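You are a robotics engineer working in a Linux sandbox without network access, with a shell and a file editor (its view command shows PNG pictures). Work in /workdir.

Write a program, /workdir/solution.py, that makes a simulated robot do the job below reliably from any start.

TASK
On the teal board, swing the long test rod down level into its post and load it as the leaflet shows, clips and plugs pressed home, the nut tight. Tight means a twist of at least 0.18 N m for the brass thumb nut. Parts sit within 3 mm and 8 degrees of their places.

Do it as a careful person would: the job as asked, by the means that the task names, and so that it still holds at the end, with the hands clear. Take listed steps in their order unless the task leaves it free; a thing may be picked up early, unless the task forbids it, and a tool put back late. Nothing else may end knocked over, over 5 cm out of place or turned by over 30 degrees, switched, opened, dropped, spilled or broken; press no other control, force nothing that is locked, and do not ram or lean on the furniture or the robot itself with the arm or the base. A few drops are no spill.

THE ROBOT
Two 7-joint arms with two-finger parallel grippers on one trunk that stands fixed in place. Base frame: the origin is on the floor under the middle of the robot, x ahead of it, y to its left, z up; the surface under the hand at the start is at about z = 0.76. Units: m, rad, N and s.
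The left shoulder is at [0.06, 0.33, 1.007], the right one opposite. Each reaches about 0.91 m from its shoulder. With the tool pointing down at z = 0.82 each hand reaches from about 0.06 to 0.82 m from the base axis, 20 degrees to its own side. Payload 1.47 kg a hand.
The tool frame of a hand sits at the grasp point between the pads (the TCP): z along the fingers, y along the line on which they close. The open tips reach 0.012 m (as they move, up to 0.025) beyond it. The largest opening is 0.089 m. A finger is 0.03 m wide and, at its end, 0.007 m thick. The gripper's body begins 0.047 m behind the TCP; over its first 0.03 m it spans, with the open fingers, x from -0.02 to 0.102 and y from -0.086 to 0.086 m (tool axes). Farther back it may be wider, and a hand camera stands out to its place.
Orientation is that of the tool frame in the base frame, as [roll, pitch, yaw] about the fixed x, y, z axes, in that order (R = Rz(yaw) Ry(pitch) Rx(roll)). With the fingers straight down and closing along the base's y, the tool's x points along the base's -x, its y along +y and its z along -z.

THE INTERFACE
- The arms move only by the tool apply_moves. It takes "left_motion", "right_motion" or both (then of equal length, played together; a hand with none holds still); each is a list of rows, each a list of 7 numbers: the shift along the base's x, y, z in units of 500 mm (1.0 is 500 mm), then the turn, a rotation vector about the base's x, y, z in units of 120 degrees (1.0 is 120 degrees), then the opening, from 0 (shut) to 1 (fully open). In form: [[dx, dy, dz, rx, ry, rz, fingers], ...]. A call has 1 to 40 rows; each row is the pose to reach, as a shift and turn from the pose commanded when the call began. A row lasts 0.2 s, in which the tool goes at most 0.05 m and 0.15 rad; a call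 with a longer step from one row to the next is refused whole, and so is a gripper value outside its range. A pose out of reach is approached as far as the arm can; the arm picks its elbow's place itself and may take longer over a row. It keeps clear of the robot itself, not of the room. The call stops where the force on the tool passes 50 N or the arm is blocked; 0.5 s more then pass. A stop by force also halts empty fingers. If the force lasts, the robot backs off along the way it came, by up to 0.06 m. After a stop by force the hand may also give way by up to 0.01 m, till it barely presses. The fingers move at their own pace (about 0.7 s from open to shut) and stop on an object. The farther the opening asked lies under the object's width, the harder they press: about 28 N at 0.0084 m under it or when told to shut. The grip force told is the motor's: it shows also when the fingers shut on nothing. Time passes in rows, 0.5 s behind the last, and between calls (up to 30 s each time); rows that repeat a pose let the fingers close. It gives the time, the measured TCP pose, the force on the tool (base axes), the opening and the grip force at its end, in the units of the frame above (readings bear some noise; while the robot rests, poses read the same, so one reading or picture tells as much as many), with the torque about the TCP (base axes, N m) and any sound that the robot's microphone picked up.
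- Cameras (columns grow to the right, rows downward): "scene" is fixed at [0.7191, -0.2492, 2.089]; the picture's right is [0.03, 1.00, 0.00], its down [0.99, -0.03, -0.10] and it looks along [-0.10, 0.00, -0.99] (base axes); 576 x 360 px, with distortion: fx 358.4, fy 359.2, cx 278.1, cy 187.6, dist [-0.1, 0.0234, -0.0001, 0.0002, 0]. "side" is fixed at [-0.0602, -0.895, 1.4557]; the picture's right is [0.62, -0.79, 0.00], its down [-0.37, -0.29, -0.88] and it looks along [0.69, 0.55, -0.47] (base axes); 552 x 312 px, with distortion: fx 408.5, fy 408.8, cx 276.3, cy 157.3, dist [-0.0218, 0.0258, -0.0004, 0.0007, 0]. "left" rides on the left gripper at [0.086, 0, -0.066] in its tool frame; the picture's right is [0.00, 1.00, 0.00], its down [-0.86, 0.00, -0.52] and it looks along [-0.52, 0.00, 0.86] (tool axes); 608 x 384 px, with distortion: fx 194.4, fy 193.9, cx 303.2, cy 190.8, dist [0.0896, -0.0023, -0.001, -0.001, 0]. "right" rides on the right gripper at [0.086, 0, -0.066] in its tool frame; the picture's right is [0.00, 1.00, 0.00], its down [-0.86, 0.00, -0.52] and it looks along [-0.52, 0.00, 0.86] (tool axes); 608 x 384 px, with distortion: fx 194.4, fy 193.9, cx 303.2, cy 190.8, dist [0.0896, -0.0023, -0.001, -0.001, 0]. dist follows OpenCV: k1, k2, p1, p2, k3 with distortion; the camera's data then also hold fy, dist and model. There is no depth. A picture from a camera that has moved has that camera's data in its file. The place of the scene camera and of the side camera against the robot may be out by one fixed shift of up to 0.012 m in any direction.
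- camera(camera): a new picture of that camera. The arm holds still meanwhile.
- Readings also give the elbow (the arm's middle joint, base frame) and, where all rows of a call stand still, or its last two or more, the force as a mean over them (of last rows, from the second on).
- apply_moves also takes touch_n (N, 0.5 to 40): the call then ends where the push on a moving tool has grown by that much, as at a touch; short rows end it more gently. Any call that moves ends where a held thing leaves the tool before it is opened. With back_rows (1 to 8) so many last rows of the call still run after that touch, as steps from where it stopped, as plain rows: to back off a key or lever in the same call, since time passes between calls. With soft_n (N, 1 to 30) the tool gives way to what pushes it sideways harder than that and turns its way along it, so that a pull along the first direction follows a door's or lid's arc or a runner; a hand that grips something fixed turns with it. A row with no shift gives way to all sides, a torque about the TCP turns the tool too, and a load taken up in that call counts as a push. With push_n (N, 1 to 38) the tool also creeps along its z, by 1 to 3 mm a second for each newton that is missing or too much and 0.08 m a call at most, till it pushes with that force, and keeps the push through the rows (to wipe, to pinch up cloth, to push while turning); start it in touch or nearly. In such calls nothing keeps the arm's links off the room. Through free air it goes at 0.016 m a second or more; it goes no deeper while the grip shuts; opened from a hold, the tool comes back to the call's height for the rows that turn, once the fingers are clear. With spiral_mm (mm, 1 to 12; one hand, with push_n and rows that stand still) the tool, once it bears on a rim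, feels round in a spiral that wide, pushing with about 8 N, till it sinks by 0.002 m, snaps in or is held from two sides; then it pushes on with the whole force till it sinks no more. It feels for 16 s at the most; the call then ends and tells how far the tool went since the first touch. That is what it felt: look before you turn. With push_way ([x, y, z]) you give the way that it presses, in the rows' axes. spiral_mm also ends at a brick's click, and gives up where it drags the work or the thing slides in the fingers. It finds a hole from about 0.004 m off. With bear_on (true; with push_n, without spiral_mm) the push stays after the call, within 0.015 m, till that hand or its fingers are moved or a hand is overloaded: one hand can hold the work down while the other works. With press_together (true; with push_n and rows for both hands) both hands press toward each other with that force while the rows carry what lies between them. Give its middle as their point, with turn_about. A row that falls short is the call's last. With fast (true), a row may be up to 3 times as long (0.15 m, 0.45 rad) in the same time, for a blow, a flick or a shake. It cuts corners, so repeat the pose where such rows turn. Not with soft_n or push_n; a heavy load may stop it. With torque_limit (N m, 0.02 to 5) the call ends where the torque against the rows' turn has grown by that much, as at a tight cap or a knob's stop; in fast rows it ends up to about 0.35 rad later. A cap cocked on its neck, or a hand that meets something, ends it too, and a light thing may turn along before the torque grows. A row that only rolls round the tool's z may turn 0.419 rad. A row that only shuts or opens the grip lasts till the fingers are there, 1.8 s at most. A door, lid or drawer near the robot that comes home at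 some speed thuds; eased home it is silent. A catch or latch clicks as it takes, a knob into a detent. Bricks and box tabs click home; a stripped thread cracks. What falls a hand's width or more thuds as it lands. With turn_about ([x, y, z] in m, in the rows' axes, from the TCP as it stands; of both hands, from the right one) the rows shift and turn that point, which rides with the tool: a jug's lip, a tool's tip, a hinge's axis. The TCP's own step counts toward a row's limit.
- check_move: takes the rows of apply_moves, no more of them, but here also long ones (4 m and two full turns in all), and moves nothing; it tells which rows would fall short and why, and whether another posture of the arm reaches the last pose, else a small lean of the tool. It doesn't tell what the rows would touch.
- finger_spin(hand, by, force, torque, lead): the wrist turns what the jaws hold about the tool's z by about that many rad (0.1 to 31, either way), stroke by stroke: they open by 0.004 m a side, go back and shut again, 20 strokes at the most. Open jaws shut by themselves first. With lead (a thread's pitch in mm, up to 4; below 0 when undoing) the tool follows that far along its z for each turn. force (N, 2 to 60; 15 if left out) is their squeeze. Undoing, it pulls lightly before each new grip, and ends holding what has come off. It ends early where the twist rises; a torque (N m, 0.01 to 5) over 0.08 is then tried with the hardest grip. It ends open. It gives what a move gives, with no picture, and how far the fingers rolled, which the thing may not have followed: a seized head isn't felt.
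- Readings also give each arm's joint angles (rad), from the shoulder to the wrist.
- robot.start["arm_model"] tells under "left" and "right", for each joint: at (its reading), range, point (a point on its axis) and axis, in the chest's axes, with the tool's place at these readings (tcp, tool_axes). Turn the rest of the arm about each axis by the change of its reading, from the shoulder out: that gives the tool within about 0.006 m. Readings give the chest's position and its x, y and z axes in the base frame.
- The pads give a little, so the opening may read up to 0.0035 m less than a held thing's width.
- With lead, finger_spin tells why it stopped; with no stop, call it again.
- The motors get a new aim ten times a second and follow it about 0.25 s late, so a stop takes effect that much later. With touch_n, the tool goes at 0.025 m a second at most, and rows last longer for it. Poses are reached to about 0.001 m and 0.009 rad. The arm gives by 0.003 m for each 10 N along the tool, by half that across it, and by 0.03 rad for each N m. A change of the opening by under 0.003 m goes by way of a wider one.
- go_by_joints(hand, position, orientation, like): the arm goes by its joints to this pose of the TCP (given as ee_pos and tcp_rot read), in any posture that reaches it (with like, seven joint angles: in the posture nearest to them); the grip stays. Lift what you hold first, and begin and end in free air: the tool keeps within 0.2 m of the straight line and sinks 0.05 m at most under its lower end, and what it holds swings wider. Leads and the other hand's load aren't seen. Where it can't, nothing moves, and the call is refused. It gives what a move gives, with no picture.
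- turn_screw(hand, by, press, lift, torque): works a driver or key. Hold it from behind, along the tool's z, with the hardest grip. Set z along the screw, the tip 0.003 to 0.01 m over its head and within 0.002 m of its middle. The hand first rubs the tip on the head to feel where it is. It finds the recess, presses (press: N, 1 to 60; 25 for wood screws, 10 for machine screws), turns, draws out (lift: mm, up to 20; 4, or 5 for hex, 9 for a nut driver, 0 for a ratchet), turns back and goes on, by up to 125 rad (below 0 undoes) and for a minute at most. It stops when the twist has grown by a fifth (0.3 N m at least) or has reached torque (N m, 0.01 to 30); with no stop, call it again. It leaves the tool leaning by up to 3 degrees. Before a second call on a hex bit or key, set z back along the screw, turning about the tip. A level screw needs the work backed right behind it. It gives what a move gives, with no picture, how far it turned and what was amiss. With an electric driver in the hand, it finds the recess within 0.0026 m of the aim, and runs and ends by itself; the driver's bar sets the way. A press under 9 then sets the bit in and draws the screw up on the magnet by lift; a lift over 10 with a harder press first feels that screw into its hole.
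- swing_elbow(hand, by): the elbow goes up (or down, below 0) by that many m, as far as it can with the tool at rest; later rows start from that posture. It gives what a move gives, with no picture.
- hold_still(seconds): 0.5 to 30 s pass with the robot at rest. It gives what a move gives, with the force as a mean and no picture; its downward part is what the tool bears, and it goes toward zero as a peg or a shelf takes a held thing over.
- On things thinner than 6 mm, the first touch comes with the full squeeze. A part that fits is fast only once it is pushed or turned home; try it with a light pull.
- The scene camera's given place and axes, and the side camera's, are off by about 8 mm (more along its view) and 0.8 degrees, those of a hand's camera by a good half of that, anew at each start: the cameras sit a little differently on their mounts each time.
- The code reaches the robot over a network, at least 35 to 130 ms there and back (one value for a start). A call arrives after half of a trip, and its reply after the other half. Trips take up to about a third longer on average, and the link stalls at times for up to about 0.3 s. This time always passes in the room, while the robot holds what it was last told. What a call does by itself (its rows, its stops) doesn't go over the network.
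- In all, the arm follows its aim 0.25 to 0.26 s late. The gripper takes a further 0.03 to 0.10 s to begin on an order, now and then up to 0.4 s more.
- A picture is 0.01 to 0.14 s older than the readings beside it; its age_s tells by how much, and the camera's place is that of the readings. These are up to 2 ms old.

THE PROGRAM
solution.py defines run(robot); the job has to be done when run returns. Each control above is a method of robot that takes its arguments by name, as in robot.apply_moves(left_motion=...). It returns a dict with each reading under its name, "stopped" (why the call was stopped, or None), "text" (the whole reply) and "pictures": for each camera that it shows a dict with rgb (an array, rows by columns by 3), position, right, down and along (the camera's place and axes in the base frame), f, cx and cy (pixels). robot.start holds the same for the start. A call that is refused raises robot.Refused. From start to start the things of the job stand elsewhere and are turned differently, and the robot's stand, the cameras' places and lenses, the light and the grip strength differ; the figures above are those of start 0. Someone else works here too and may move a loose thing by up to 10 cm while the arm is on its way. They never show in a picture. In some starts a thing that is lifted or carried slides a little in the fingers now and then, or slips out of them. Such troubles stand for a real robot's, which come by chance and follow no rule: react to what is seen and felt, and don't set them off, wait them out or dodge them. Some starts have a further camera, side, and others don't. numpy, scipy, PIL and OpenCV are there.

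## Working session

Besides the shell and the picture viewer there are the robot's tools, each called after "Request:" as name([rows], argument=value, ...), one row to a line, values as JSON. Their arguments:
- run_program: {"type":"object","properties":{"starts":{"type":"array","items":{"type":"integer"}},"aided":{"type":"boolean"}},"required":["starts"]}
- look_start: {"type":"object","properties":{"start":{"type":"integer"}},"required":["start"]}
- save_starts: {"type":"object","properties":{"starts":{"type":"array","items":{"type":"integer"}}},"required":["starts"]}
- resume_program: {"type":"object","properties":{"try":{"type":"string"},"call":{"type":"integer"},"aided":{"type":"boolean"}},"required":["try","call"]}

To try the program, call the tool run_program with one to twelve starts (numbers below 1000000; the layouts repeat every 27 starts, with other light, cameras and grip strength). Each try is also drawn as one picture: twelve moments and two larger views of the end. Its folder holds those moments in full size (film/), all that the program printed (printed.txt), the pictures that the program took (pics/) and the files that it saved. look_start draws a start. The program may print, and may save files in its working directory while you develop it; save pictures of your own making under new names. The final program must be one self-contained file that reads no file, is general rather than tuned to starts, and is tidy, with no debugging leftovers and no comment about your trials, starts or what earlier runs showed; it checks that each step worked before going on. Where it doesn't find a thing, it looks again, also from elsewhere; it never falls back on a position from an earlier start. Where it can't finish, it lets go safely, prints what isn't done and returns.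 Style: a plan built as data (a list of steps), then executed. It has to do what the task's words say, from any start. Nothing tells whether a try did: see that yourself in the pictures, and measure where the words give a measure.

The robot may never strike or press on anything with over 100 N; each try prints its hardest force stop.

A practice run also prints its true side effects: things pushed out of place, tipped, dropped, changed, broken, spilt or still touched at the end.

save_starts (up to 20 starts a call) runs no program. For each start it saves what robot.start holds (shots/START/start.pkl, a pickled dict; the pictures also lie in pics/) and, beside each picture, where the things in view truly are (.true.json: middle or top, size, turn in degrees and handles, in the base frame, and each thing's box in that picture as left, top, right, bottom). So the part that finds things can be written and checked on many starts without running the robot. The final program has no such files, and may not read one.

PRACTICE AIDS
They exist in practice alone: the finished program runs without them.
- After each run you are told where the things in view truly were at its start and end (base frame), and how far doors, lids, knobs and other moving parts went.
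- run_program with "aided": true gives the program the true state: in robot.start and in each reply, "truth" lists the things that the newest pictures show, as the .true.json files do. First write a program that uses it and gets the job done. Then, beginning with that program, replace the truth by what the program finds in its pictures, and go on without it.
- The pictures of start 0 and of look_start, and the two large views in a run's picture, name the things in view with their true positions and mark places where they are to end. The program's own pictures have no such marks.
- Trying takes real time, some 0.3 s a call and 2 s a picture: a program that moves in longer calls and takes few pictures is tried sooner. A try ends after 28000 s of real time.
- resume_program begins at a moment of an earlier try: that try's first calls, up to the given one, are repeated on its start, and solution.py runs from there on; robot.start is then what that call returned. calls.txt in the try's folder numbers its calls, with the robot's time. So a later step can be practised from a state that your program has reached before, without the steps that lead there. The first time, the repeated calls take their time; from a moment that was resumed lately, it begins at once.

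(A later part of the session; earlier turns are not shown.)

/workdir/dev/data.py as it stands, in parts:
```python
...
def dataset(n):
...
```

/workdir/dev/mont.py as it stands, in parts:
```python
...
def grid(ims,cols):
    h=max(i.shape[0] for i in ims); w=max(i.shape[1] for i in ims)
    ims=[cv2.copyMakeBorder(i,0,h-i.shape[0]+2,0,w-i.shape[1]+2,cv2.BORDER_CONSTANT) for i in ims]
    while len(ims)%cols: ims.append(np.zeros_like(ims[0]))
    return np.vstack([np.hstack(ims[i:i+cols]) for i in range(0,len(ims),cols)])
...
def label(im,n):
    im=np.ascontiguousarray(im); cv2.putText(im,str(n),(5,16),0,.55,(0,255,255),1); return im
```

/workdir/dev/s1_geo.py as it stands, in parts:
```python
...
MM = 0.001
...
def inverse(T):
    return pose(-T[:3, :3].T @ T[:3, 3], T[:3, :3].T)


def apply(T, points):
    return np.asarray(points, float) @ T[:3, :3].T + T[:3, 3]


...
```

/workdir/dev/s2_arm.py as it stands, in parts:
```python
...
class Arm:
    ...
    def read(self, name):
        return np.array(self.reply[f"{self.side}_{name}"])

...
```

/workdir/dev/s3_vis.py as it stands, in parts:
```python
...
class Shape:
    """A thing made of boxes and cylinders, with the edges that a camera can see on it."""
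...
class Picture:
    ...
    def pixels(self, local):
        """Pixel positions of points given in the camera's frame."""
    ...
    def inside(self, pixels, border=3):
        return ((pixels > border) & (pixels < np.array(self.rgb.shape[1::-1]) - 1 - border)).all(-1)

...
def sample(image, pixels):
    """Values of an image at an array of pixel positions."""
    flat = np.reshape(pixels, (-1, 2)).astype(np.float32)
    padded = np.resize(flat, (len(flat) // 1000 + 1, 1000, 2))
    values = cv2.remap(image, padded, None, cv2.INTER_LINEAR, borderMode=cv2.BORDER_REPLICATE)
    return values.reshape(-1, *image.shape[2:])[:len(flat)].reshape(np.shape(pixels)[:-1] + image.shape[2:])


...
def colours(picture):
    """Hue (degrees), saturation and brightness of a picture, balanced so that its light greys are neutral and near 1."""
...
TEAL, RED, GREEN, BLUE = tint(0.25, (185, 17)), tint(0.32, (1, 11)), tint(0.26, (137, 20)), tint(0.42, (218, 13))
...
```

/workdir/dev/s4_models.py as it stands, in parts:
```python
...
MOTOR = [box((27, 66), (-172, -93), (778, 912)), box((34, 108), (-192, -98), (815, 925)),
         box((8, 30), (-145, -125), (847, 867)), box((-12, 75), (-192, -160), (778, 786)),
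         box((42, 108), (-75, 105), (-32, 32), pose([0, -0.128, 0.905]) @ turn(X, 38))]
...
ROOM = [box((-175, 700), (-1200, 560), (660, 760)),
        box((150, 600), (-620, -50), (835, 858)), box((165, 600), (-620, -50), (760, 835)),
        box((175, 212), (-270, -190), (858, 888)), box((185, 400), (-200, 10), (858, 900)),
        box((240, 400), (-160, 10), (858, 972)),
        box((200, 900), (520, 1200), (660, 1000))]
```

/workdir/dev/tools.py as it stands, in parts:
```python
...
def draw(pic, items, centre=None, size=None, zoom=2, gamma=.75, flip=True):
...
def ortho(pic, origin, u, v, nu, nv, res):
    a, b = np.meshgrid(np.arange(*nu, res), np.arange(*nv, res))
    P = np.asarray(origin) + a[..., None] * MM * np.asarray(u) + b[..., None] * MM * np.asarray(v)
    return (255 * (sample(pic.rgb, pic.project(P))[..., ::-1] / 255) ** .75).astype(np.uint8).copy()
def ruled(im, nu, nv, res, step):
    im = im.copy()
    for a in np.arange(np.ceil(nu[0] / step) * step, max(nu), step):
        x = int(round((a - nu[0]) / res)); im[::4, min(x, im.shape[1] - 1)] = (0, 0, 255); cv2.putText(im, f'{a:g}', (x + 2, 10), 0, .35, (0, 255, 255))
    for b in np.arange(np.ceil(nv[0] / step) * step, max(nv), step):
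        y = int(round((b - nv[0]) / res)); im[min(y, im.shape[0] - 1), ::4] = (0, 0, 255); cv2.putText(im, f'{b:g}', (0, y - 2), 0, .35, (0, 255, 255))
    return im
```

```bash
cd /workdir/dev; cat > m6.py <<'E'
exec(open('/workdir/dev/data.py').read())
ims = []
S = Shape(MOTOR + ROOM[1:], spacing=4); S.own = True
for n, name, k in ((57, 'power plug', 0), (57, 'power plug', 1), (61, 'thumb nut', 0), (61, 'thumb nut', 1), (73, 'power plug', 1), (70, 'bubble level', 0)):
    d = dataset(n); p = [p for p in d['pics'] if p.name == name][k]
    ims.append(label(draw(p, [(S, d['board'])], zoom=1.3), f'{n} {(apply(inverse(d["board"]), p.eye) * 1000).round()}'))
cv2.imwrite('/workdir/view/a.png', grid(ims, 2))
E
python3 m6.py
```

```text
(no output)
```

View /workdir/view/a.png

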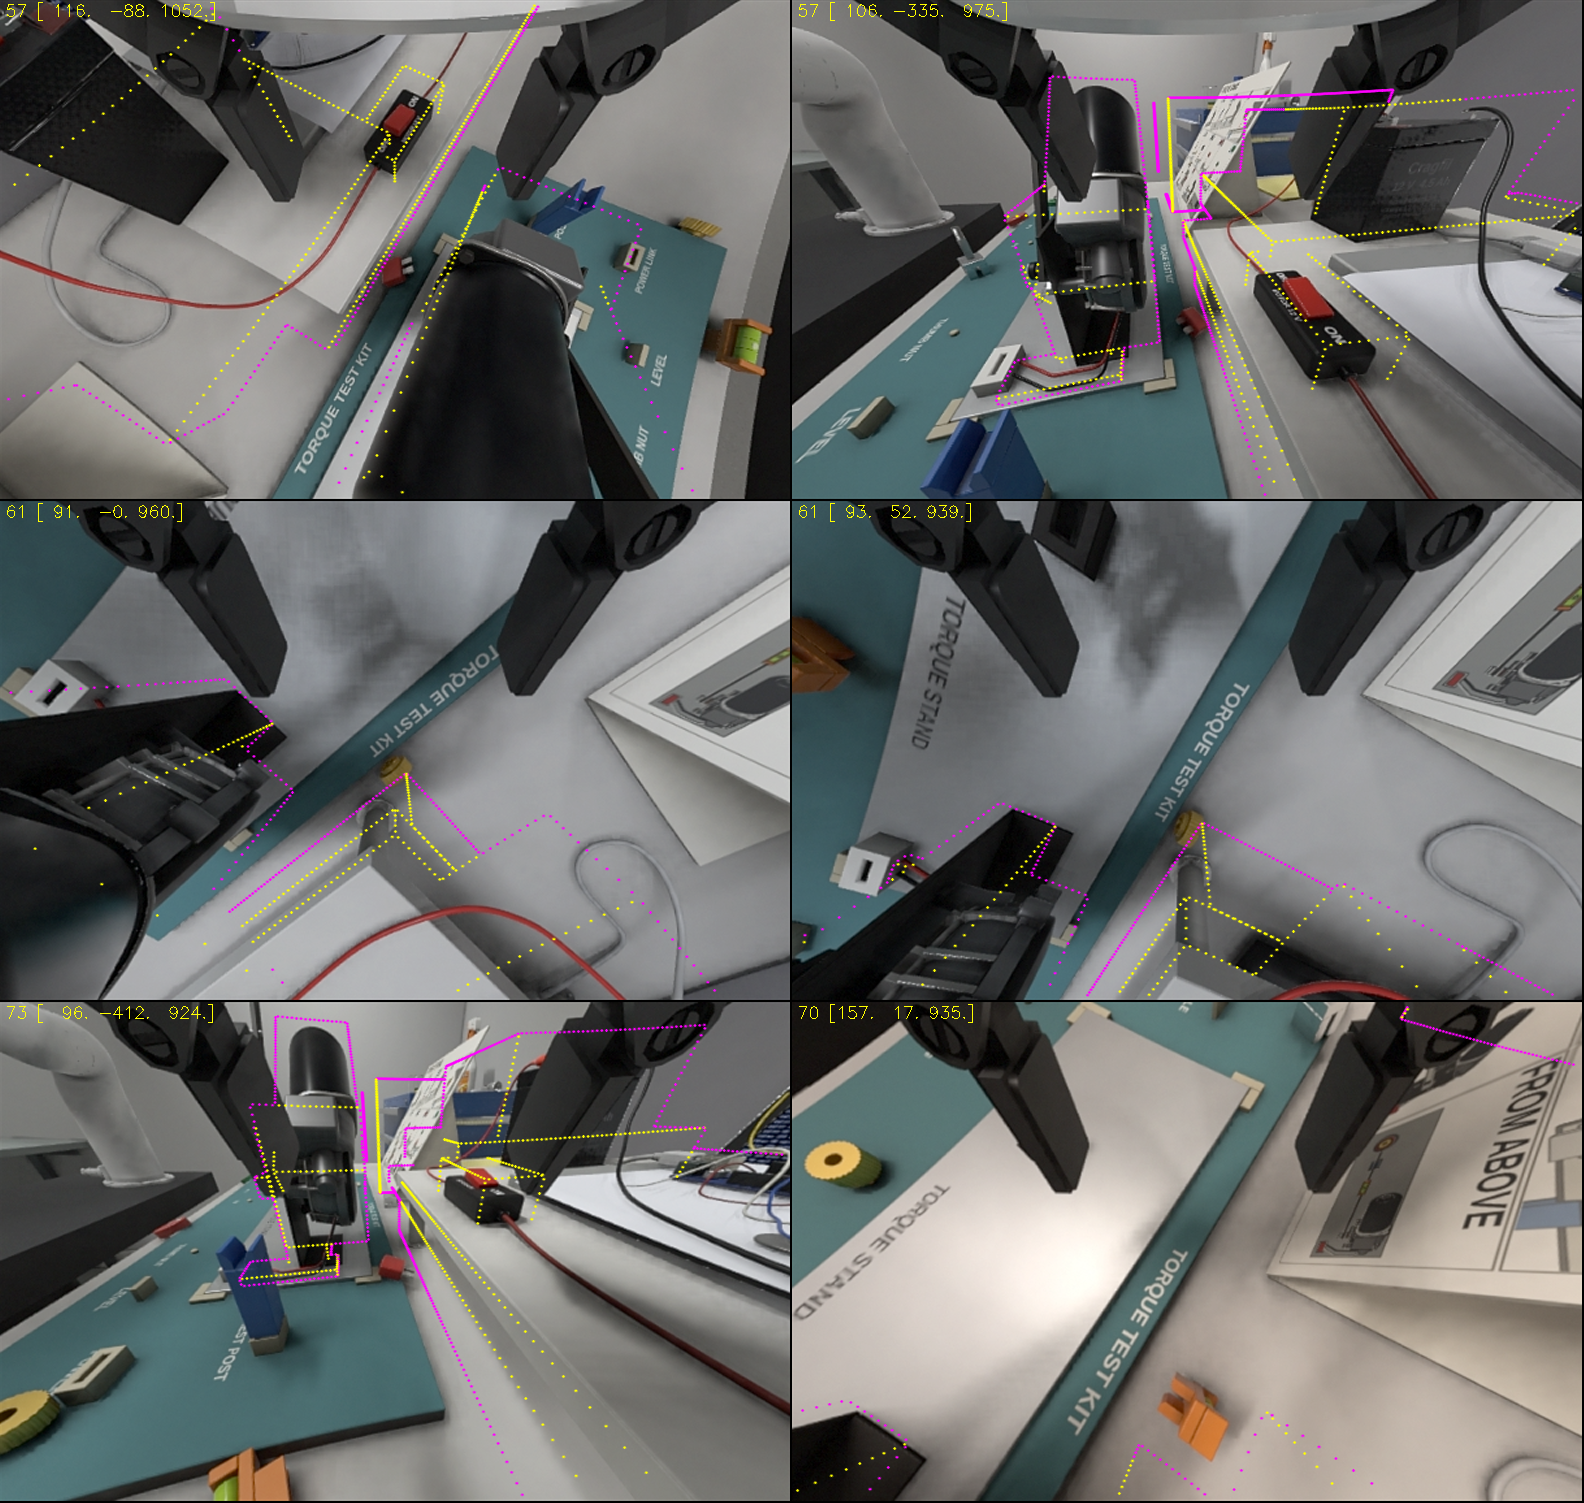

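```bash
cd /workdir/dev; cat > m7.py <<'E'
exec(open('/workdir/dev/data.py').read())
# carve the motor, vote for the red lead
gx, gy, gz = np.arange(-20, 125, 2.), np.arange(-205, 0, 2.), np.arange(779, 1010, 2.)
G = np.stack(np.meshgrid(gx, gy, gz, indexing='ij'), -1).astype(np.float32) * MM; empty = np.zeros(G.shape[:3])
rx, ry, rz = np.arange(150, 380, 3.), np.arange(-260, 60, 3.), np.arange(800, 1000, 3.)
H = np.stack(np.meshgrid(rx, ry, rz, indexing='ij'), -1).astype(np.float32) * MM; red = np.zeros(H.shape[:3]); seen = red + 3
for n in (55, 57, 60, 61, 64, 70, 73, 75, 78):
    d = dataset(n)
    for p in d['pics']:
        e = apply(inverse(d['board']), p.eye)
        if np.linalg.norm(e - [.07, -.12, .88]) > .38: continue
        M = np.float32(inverse(p.camera) @ d['board'])
        h, s, v = colours(p); bg = cv2.erode(np.float32((TEAL(p) > .8) | (v > .85)), np.ones((3, 3)))
        L = G @ M[:3, :3].T + M[:3, 3]; at = p.pixels(L); ok = p.inside(at) & (L[..., 2] > .02) & (at[..., 1] < 345)
        empty += ok * sample(bg, at)
        L = H @ M[:3, :3].T + M[:3, 3]; at = p.pixels(L); ok = p.inside(at) & (L[..., 2] > .02)
        red += ok * sample(cv2.dilate(RED(p), np.ones((3, 3))), at); seen += ok
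full = empty < 4; lead = red / seen > .42
def show(a, u, v, res, k, step=20):
    im = cv2.resize(np.uint8(np.clip(a.T, 0, 1) * 200 + 30), None, fx=k, fy=k, interpolation=cv2.INTER_NEAREST)
    return ruled(cv2.cvtColor(im, 8), (u[0] - res / 2, u[-1]), (v[0] - res / 2, v[-1]), res / k, step)
ims = [show(full.sum(0) / 15, gy, gz, 2, 4), show(full.sum(1) / 15, gx, gz, 2, 4), show(lead.any(2), rx, ry, 3, 4), show(lead.any(0), ry, rz, 3, 4)]
W = lambda i: cv2.copyMakeBorder(i, 0, 470 - i.shape[0], 0, 6, 0)
top = np.hstack([W(i) for i in ims]); ims = []
for n, name, k, z in ((57, 'power plug', 0, 857), (61, 'thumb nut', 0, 857), (61, 'thumb nut', 1, 760), (57, 'power plug', 1, 760)):
    d = dataset(n); p = [p for p in d['pics'] if p.name == name][k]; B = d['board']; nu, nv = (120, 260), (-170, -20)
    ims.append(W(label(ruled(ortho(p, B[:3, 3] + Z * z * MM, B[:3, 0], B[:3, 1], nu, nv, .4), nu, nv, .4, 20), f'z{z}')))
bot = np.hstack(ims)[:380]; w = max(top.shape[1], bot.shape[1])
cv2.imwrite('/workdir/view/a.png', np.vstack([cv2.copyMakeBorder(i, 0, 0, 0, w - i.shape[1], 0) for i in (top, bot)]))
E
python3 m7.py
```

```text
(no output)
```

View /workdir/view/a.png

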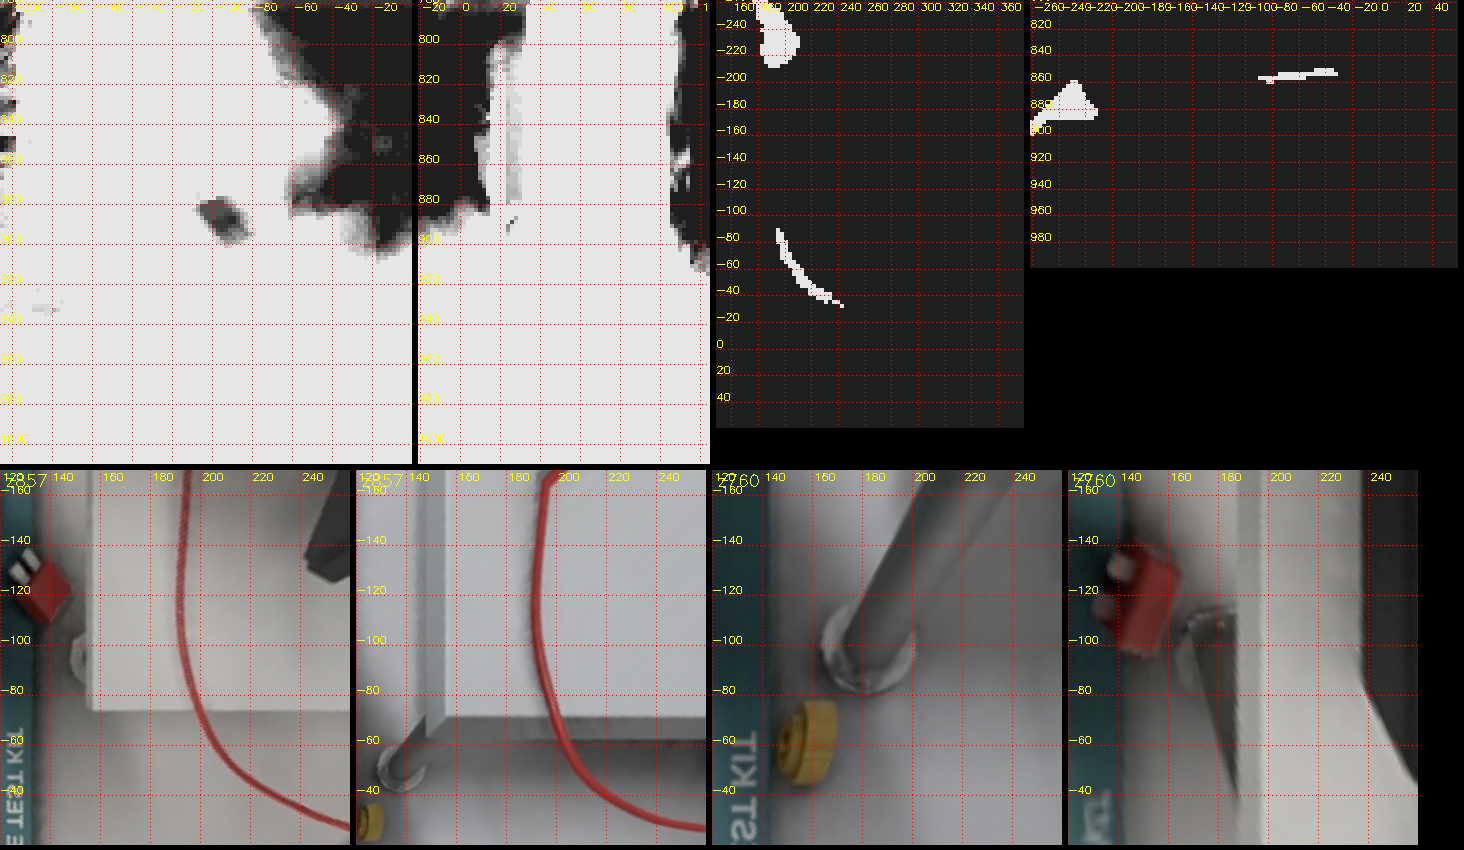

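```bash
cd /workdir; wc -l dev/*.py; cat dev/s1_geo.py dev/s2_arm.py
```

```text
    16 dev/c1.py
    31 dev/cal5.py
    28 dev/d1.py
    27 dev/d2.py
    10 dev/d3.py
    10 dev/d4.py
    18 dev/data.py
    54 dev/dims.py
    14 dev/ex1.py
    33 dev/ex2.py
    43 dev/ex3.py
    78 dev/ex4.py
    37 dev/ex6.py
    14 dev/f1.py
    12 dev/f2.py
    34 dev/fake.py
    50 dev/lib0.py
    53 dev/lib1.py
     7 dev/m1.py
    10 dev/m2.py
     4 dev/m3.py
     8 dev/m4.py
    12 dev/m5.py
     7 dev/m6.py
    29 dev/m7.py
    14 dev/mont.py
   112 dev/s1_geo.py
   249 dev/s2_arm.py
   271 dev/s3_vis.py
    40 dev/s4_models.py
    55 dev/s5_parts.py
   162 dev/s6_find.py
   140 dev/s7_eyes.py
   119 dev/s8_grasp.py
    14 dev/t1.py
    17 dev/t2.py
    29 dev/tools.py
    18 dev/truths.py
  1879 total
import functools
import itertools

import cv2
import numpy as np
from scipy.spatial.transform import Rotation

MM = 0.001
X, Y, Z = np.eye(3)
TABLE, BOARD_TOP = 0.760, 0.772


class Trouble(Exception):
    """A step did not work out; it may be tried again."""


# ---------------------------------------------------------------- poses and boxes

def unit(v):
    v = np.asarray(v, float)
    return v / np.linalg.norm(v, axis=-1, keepdims=True)


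def rotation(vector):
    return cv2.Rodrigues(np.asarray(vector, float))[0]


def rotvec(R):
    return Rotation.from_matrix(R[:3, :3]).as_rotvec()


def pose(p=(0, 0, 0), R=None):
    T = np.eye(4)
    T[:3, 3] = p
    if R is not None:
        T[:3, :3] = R
    return T


def turn(axis, degrees):
    return pose(R=rotation(np.asarray(axis) * np.radians(degrees)))


def inverse(T):
    return pose(-T[:3, :3].T @ T[:3, 3], T[:3, :3].T)


def apply(T, points):
    return np.asarray(points, float) @ T[:3, :3].T + T[:3, 3]


def shifted(T, by):
    return pose(by) @ T


def nudged(T, twist):
    """T moved by twist[:3] and turned about its own origin by twist[3:], in the parent's axes."""
    return pose(T[:3, 3] + twist[:3], rotation(twist[3:]) @ T[:3, :3])


def offset(A, B):
    """The twist that takes pose A to pose B."""
    return np.r_[B[:3, 3] - A[:3, 3], rotvec(B[:3, :3] @ A[:3, :3].T)]


def apart(A, B):
    """Distance (m) and angle (degrees) between two poses."""
    d = offset(A, B)
    return np.linalg.norm(d[:3]), np.degrees(np.linalg.norm(d[3:]))


def axes_from(z, y):
    z = unit(z)
    y = unit(y - z * (z @ y))
    return np.column_stack([np.cross(y, z), y, z])


def attitude(yaw, lean=0.0):
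    """Tool pointing down. At yaw 0 the camera is on the robot's side; lean > 0 raises the camera."""
    return turn(Z, yaw) @ turn(Y, lean + 180)


def box(x, y, z, frame=None):
    """A box given by its extents in mm, as a matrix that maps the unit cube onto it."""
    lo, hi = np.sort(np.array([x, y, z], float) * MM).T
    B = pose((lo + hi) / 2, np.diag((hi - lo) / 2))
    return B if frame is None else frame @ B


def beam(a, b, half):
    along = unit(b - a)
    R = axes_from(along, Y if abs(along[1]) < 0.9 else X)
    return pose((a + b) / 2, R * [half, half, np.linalg.norm(b - a) / 2])


def gaps(first, second, within=0.05):
    """Clearance between every pair of boxes (separating axes), capped at `within`."""
    first, second = np.asarray(first), np.asarray(second)
    out = np.full((len(first), len(second)), within)
    between = first[:, None, :3, 3] - second[None, :, :3, 3]
    bound = np.abs(first[:, None, :3, :3]).sum(-1) + np.abs(second[None, :, :3, :3]).sum(-1)
    i, j = np.nonzero((np.abs(between) - bound).max(-1) < within)
    if len(i):
        a, b = first[i, :3, :3].swapaxes(1, 2), second[j, :3, :3].swapaxes(1, 2)
        ua, ub = unit(a), unit(b)
        lines = np.concatenate([ua, ub, np.cross(ua[:, :, None], ub[:, None]).reshape(-1, 9, 3)], 1)
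        lines /= np.maximum(np.linalg.norm(lines, axis=2, keepdims=True), 1e-6)
        spread = np.abs(lines @ np.concatenate([a, b], 1).swapaxes(1, 2)).sum(2)
        gap = np.abs(lines @ between[i, j, :, None])[..., 0] - spread
        out[i, j] = np.minimum(np.where(spread > 1e-5, gap, -1).max(1), within)
    return out


# ---------------------------------------------------------------- the robot

FULL_OPENING = 0.089
MARGIN = 0.014
CAMERA_MOUNT = pose([0.0865, 0, -0.0658], axes_from([-0.5171, 0, 0.8559], np.array([-0.8559, 0, -0.5171])))


def tip_reach(opening):
    """How far the finger tips reach beyond the TCP; they swing forward as they close."""
    return np.sqrt(0.055 ** 2 - (opening / 2 - 0.009) ** 2) - 0.0299


def hand_boxes(opening):
    """The hand in its tool frame: two finger tips, eight more pieces of the fingers, then body, wrist and camera."""
    w, t = opening / 2 / MM, tip_reach(opening) / MM
    pieces = [(15.5, 0, 7.3, 0, 12), (15.5, 0, 13, 12, 38), (15.5, 0, 18, 38, 50), (15.5, 2, 29, 50, 68),
              (8, 15, 54 - 0.27 * w, 56, 90)]
    fingers = [box((-half, half), (s * (w + inner), s * (w + outer)), (t - far, t - near))
               for half, inner, outer, near, far in pieces for s in (1, -1)]
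    return np.array(fingers + [
        box((-22, 30), (-53, 53), (-80, -47)), box((-34, 36), (-53, 53), (-150, -80)),
        box((-38, 38), (-53, 38), (-180, -150)), box((-38, 38), (-38, 38), (-285, -180)),
        box((-56, -28), (-18, 18), (-121, -80)), box((-18, 18), (-13, 13), (-32, -1), CAMERA_MOUNT),
        beam(np.array([0.035, 0, -0.123]), np.array([0.088, 0, -0.089]), 0.006)])


class Chain:
    """Kinematics of one arm, from the model that the robot gives."""

    def __init__(self, start, side):
        model = start["arm_model"][side]
        chest = pose(start["chest position"], np.array(start["chest axes"]).T)
        self.zero = np.array(model["at"])
        self.low, self.high = np.array(model["range"]).T
        self.points = apply(chest, model["point"])
        self.axes = unit(model["axis"]) @ chest[:3, :3].T
        tool_axes = Rotation.from_matrix(np.array(model["tool_axes"]).T).as_matrix()
        self.tool = chest @ pose(model["tcp"], tool_axes)
        self.column = box((-80, 80), (-80, 80), (-400, 75), pose(self.points[0]))

    def forward(self, q):
        T, points, axes = np.eye(4), np.empty((7, 3)), np.empty((7, 3))
        for i, angle in enumerate(q - self.zero):
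            points[i], axes[i] = T[:3, :3] @ self.points[i] + T[:3, 3], T[:3, :3] @ self.axes[i]
            R = rotation(self.axes[i] * angle)
            T = T @ pose(self.points[i] - R @ self.points[i], R)
        return T @ self.tool, points, axes

    def solve(self, goal, q, upright=0.0, rounds=25, endless_roll=False):
        """Joint angles near q that reach the goal, or None; `upright` pulls the elbow to the top."""
        slack = np.r_[np.zeros(6), 9.0 * endless_roll]
        low, high = self.low - slack, self.high + slack
        for _ in range(rounds):
            T, points, axes = self.forward(q)
            miss = np.r_[goal[:3, 3] - T[:3, 3], 0.3 * cv2.Rodrigues(goal[:3, :3] @ T[:3, :3].T)[0][:, 0]]
            size = np.linalg.norm(miss)
            if size < 5e-4:
                return q
            J = np.vstack([np.cross(axes, T[:3, 3] - points).T, 0.3 * axes.T])
            pull = -upright * min(1.0, size * 20) * q * [0, 0, 1, 0, 0, 0, 0]
            for _ in range(2):
                step = pull + J.T @ np.linalg.solve(J @ J.T + 2e-4 * np.eye(6), miss - J @ pull)
                jammed = ((q <= low + 1e-6) & (step < 0)) | ((q >= high - 1e-6) & (step > 0))
                if not jammed.any():
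                    break
                J = J * ~jammed
            q = np.clip(q + step / max(1.0, np.abs(step).max() / 0.5), low, high)
        return None

    def posture(self, goal):
        """The elbow-up posture for a tool pose, or None if there is none well inside the joint ranges."""
        wrist = goal[:3, 3] - 0.247 * goal[:3, 2] - self.points[0]
        if np.linalg.norm(wrist) > 0.74:
            return None
        q = np.array([np.arctan2(wrist[1], wrist[0]) * self.axes[0, 2], -0.1, 0, 2.0, 0, 1.0, 0])
        T, _, axes = self.forward(q)
        q[6] = rotvec(goal[:3, :3] @ T[:3, :3].T) @ axes[6]
        q = self.solve(goal, q, upright=0.5, rounds=30, endless_roll=True)
        if q is None:
            return None
        q[6] = (q[6] + np.pi) % (2 * np.pi) - np.pi
        return q if self.slack(q) > 0 else None

    def slack(self, q):
        """How far (rad) a posture lies inside the range in which the arm follows rows well."""
        return min(np.minimum(q - self.low, self.high - q).min() - 0.22, q[3] - 0.6, q[5] - 0.25, 0.9 - abs(q[2]))

    def link_boxes(self, q):
        _, p, axes = self.forward(q)
        bend = p[4] + unit(axes[4] * np.sign(axes[4] @ (p[3] - p[4]))) * 0.2
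        return np.array([beam(p[6], p[4], 0.05), beam(p[4] - 0.25 * (bend - p[4]), bend, 0.06),
                         beam(bend, p[3], 0.065)])


class Arm:
    """One arm: its readings, straight moves, and planned travel among obstacles."""

    def __init__(self, robot, side, obstacles):
        self.robot, self.side, self.obstacles = robot, side, obstacles
        self.chain = Chain(robot.start, side)
        self.sign = 1 if side == "left" else -1
        self.home = pose([0.24, 0.46 * self.sign, 1.06]) @ attitude(90 * self.sign)
        self.reply = robot.start
        self.order = FULL_OPENING
        self.load = np.empty((0, 4, 4))
        self.trail = []

    def read(self, name):
        return np.array(self.reply[f"{self.side}_{name}"])

    @property
    def tool(self):
        return pose(self.read("ee_pos"), Rotation.from_euler("xyz", self.read("tcp_rot")).as_matrix())

    @property
    def opening(self):
        return float(self.read("opening"))

    def body(self):
        """Boxes round the whole arm, with room to spare, for the other arm to keep away from."""
        q = self.read("joint angles")
        joints = self.chain.forward(q)[1]
        return np.concatenate([self.tool @ hand_boxes(self.opening), self.chain.link_boxes(q), [beam(joints[0], joints[3], 0.09)]])

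    def rows(self, twists, **options):
        """Run rows given as twists from the commanded pose; returns why they stopped, if they did."""
        scale = np.repeat([0.5, np.radians(120)], 3)
        fingers = float(np.clip(self.order / FULL_OPENING, 0, 1))
        rows = [(np.asarray(twist) / scale).tolist() + [fingers] for twist in twists]
        self.reply = self.robot.apply_moves(**{f"{self.side}_motion": rows}, **options)
        return self.reply["stopped"]

    def follow(self, path, rest=0, **options):
        """Run a list of closely spaced poses that begins at the present one."""
        while len(path) > 1:
            far = [i for i, T in enumerate(path) if i > 34 or apart(path[0], T)[1] > 150]
            count = far[0] if far else len(path)
            twists = [offset(path[0], T) for T in path[1:count]]
            stopped = self.rows(twists + twists[-1:] * (rest if count == len(path) else 0), **options)
            if stopped:
                return stopped
            path = path[count - 1:]
        return None

    @staticmethod
    def line(A, B, step=0.04):
        d = offset(A, B)
        count = int(max(np.linalg.norm(d[:3]) / step, np.linalg.norm(d[3:]) / 0.13)) + 1
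        return [nudged(A, d * i / count) for i in range(count + 1)]

    def straight(self, goal, step=0.04, rest=0, **options):
        return self.follow(self.line(self.tool, goal, step), rest, **options)

    def settle(self, goal, within=0.3 * MM):
        """Take out what is left between the measured pose and the goal."""
        for _ in range(4):
            distance, angle = apart(self.tool, goal)
            if distance < within and angle < 0.3:
                break
            self.straight(goal, rest=3)

    def fingers(self, opening):
        self.order = opening
        self.rows([np.zeros(6)] * 3)

    def clearance(self, T, q=None, opening=None, boxes=None):
        """The least gap between the hand (with its load, and its arm if q is given) and the room."""
        mine = T @ np.concatenate([hand_boxes(self.opening if opening is None else opening), self.load])
        if q is not None:
            mine = np.concatenate([mine, self.chain.link_boxes(q)])
        return gaps(mine, self.obstacles(self) if boxes is None else boxes).min()

    def sweep(self, A, qa, B, qb):
        """Poses and postures from A to B along a straight line in joint space."""
        ends = [offset(self.chain.forward(q)[0], T) for q, T in ((qa, A), (qb, B))]
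        count = max(1, int(max(apart(A, B)[0] / 0.04, apart(A, B)[1] / 8)))
        while True:
            shares = np.linspace(0, 1, count + 1)
            joints = [qa + (qb - qa) * s for s in shares]
            path = [nudged(self.chain.forward(q)[0], ends[0] * (1 - s) + ends[1] * s)
                    for q, s in zip(joints, shares)]
            steps = np.array([apart(a, b) for a, b in zip(path, path[1:])]).max(0) / [0.045, 8.0]
            if steps.max() <= 1:
                return path, joints
            count = int(count * steps.max()) + 1

    def exits(self, T, q, boxes, trail=()):
        """Ways out of a pose into free air, short ones first, as (path, posture at its end)."""
        here = self.clearance(T, q, boxes=boxes)
        ways = [Z, -T[:3, 2], unit(Z - T[:3, 2] - 1.5 * X), unit(0.3 * Z - X)]
        paths = [[shifted(T, way * 0.025 * i) for i in range(1, 17)] for way in ways] + [list(trail)]
        found = [([T], q)] if here >= MARGIN else []
        for path in paths:
            at = q
            for i, step in enumerate(path, 1):
                at = self.chain.solve(step, at)
                gap = -1 if at is None else self.clearance(step, at, boxes=boxes)
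                if gap < min(0.6 * MARGIN, here - 0.5 * MM):
                    break
                if (i % 3 == 2 or i == len(path)) and gap >= MARGIN:
                    found.append(([T] + path[:i], at))
        return sorted(found, key=lambda item: len(item[0]))

    def crossing(self, ways_out, ways_in, boxes, tries):
        """The shortest free path made of a way out, a sweep of the joints, and a way in."""
        pairs = sorted(itertools.product(ways_out, ways_in), key=lambda ab: len(ab[0][0]) + len(ab[1][0]))
        for (out, qa), (back, qb) in pairs[:tries]:
            path, joints = self.sweep(out[-1], qa, back[-1], qb)
            checks = list(zip(path, joints)) + [(nudged(a, offset(a, b) / 2), None) for a, b in zip(path, path[1:])]
            shuffled = np.random.default_rng(0).permutation(len(checks))
            if all(self.clearance(*checks[i], boxes=boxes) >= MARGIN for i in shuffled):
                return out[:-1] + path + back[-2::-1]
        return None

    def route(self, goal):
        """A free path to the goal, direct or by way of a high pose on the arm's own side. None if none is found."""
        q_goal = self.chain.posture(goal)
        if q_goal is None:
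            return None
        boxes, start = self.obstacles(self), self.tool
        trail = self.line(start, self.trail[-1])[1:] + self.trail[-2::-1] if self.trail else []
        ways_out, ways_in = self.exits(start, self.read("joint angles"), boxes, trail), self.exits(goal, q_goal, boxes)
        path = self.crossing(ways_out, ways_in, boxes, 80)
        for place, yaw in itertools.product([(0.28, 0.22, 1.08), (0.36, 0.38, 1.14), (0.40, 0.1, 1.16)], (120, 200, 60, 270)):
            if path or not ways_out or not ways_in:
                break
            hub = pose(np.multiply(place, [1, self.sign, 1])) @ attitude(yaw * self.sign)
            via = [([hub], self.chain.posture(hub))]
            if via[0][1] is not None:
                first = self.crossing(ways_out, via, boxes, 25)
                last = first and self.crossing(via, ways_in, boxes, 25)
                path = last and first + last[1:]
        return path

    def travel(self, goal, rest=3):
        for _ in range(2):
            path = self.route(goal)
            if path is None:
                raise Trouble(f"no free way for the {self.side} hand")
            stopped = self.follow(path, rest)
            self.trail = path[:1 + int(np.argmin([sum(apart(T, self.tool) * np.array([1, 0.003])) for T in path]))]
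            if stopped:
                raise Trouble(f"the {self.side} hand was stopped on its way: {stopped}")
            distance, angle = apart(self.tool, goal)
            if distance < 0.008 and angle < 3:
                return
        raise Trouble(f"the {self.side} hand fell short of its goal")
```

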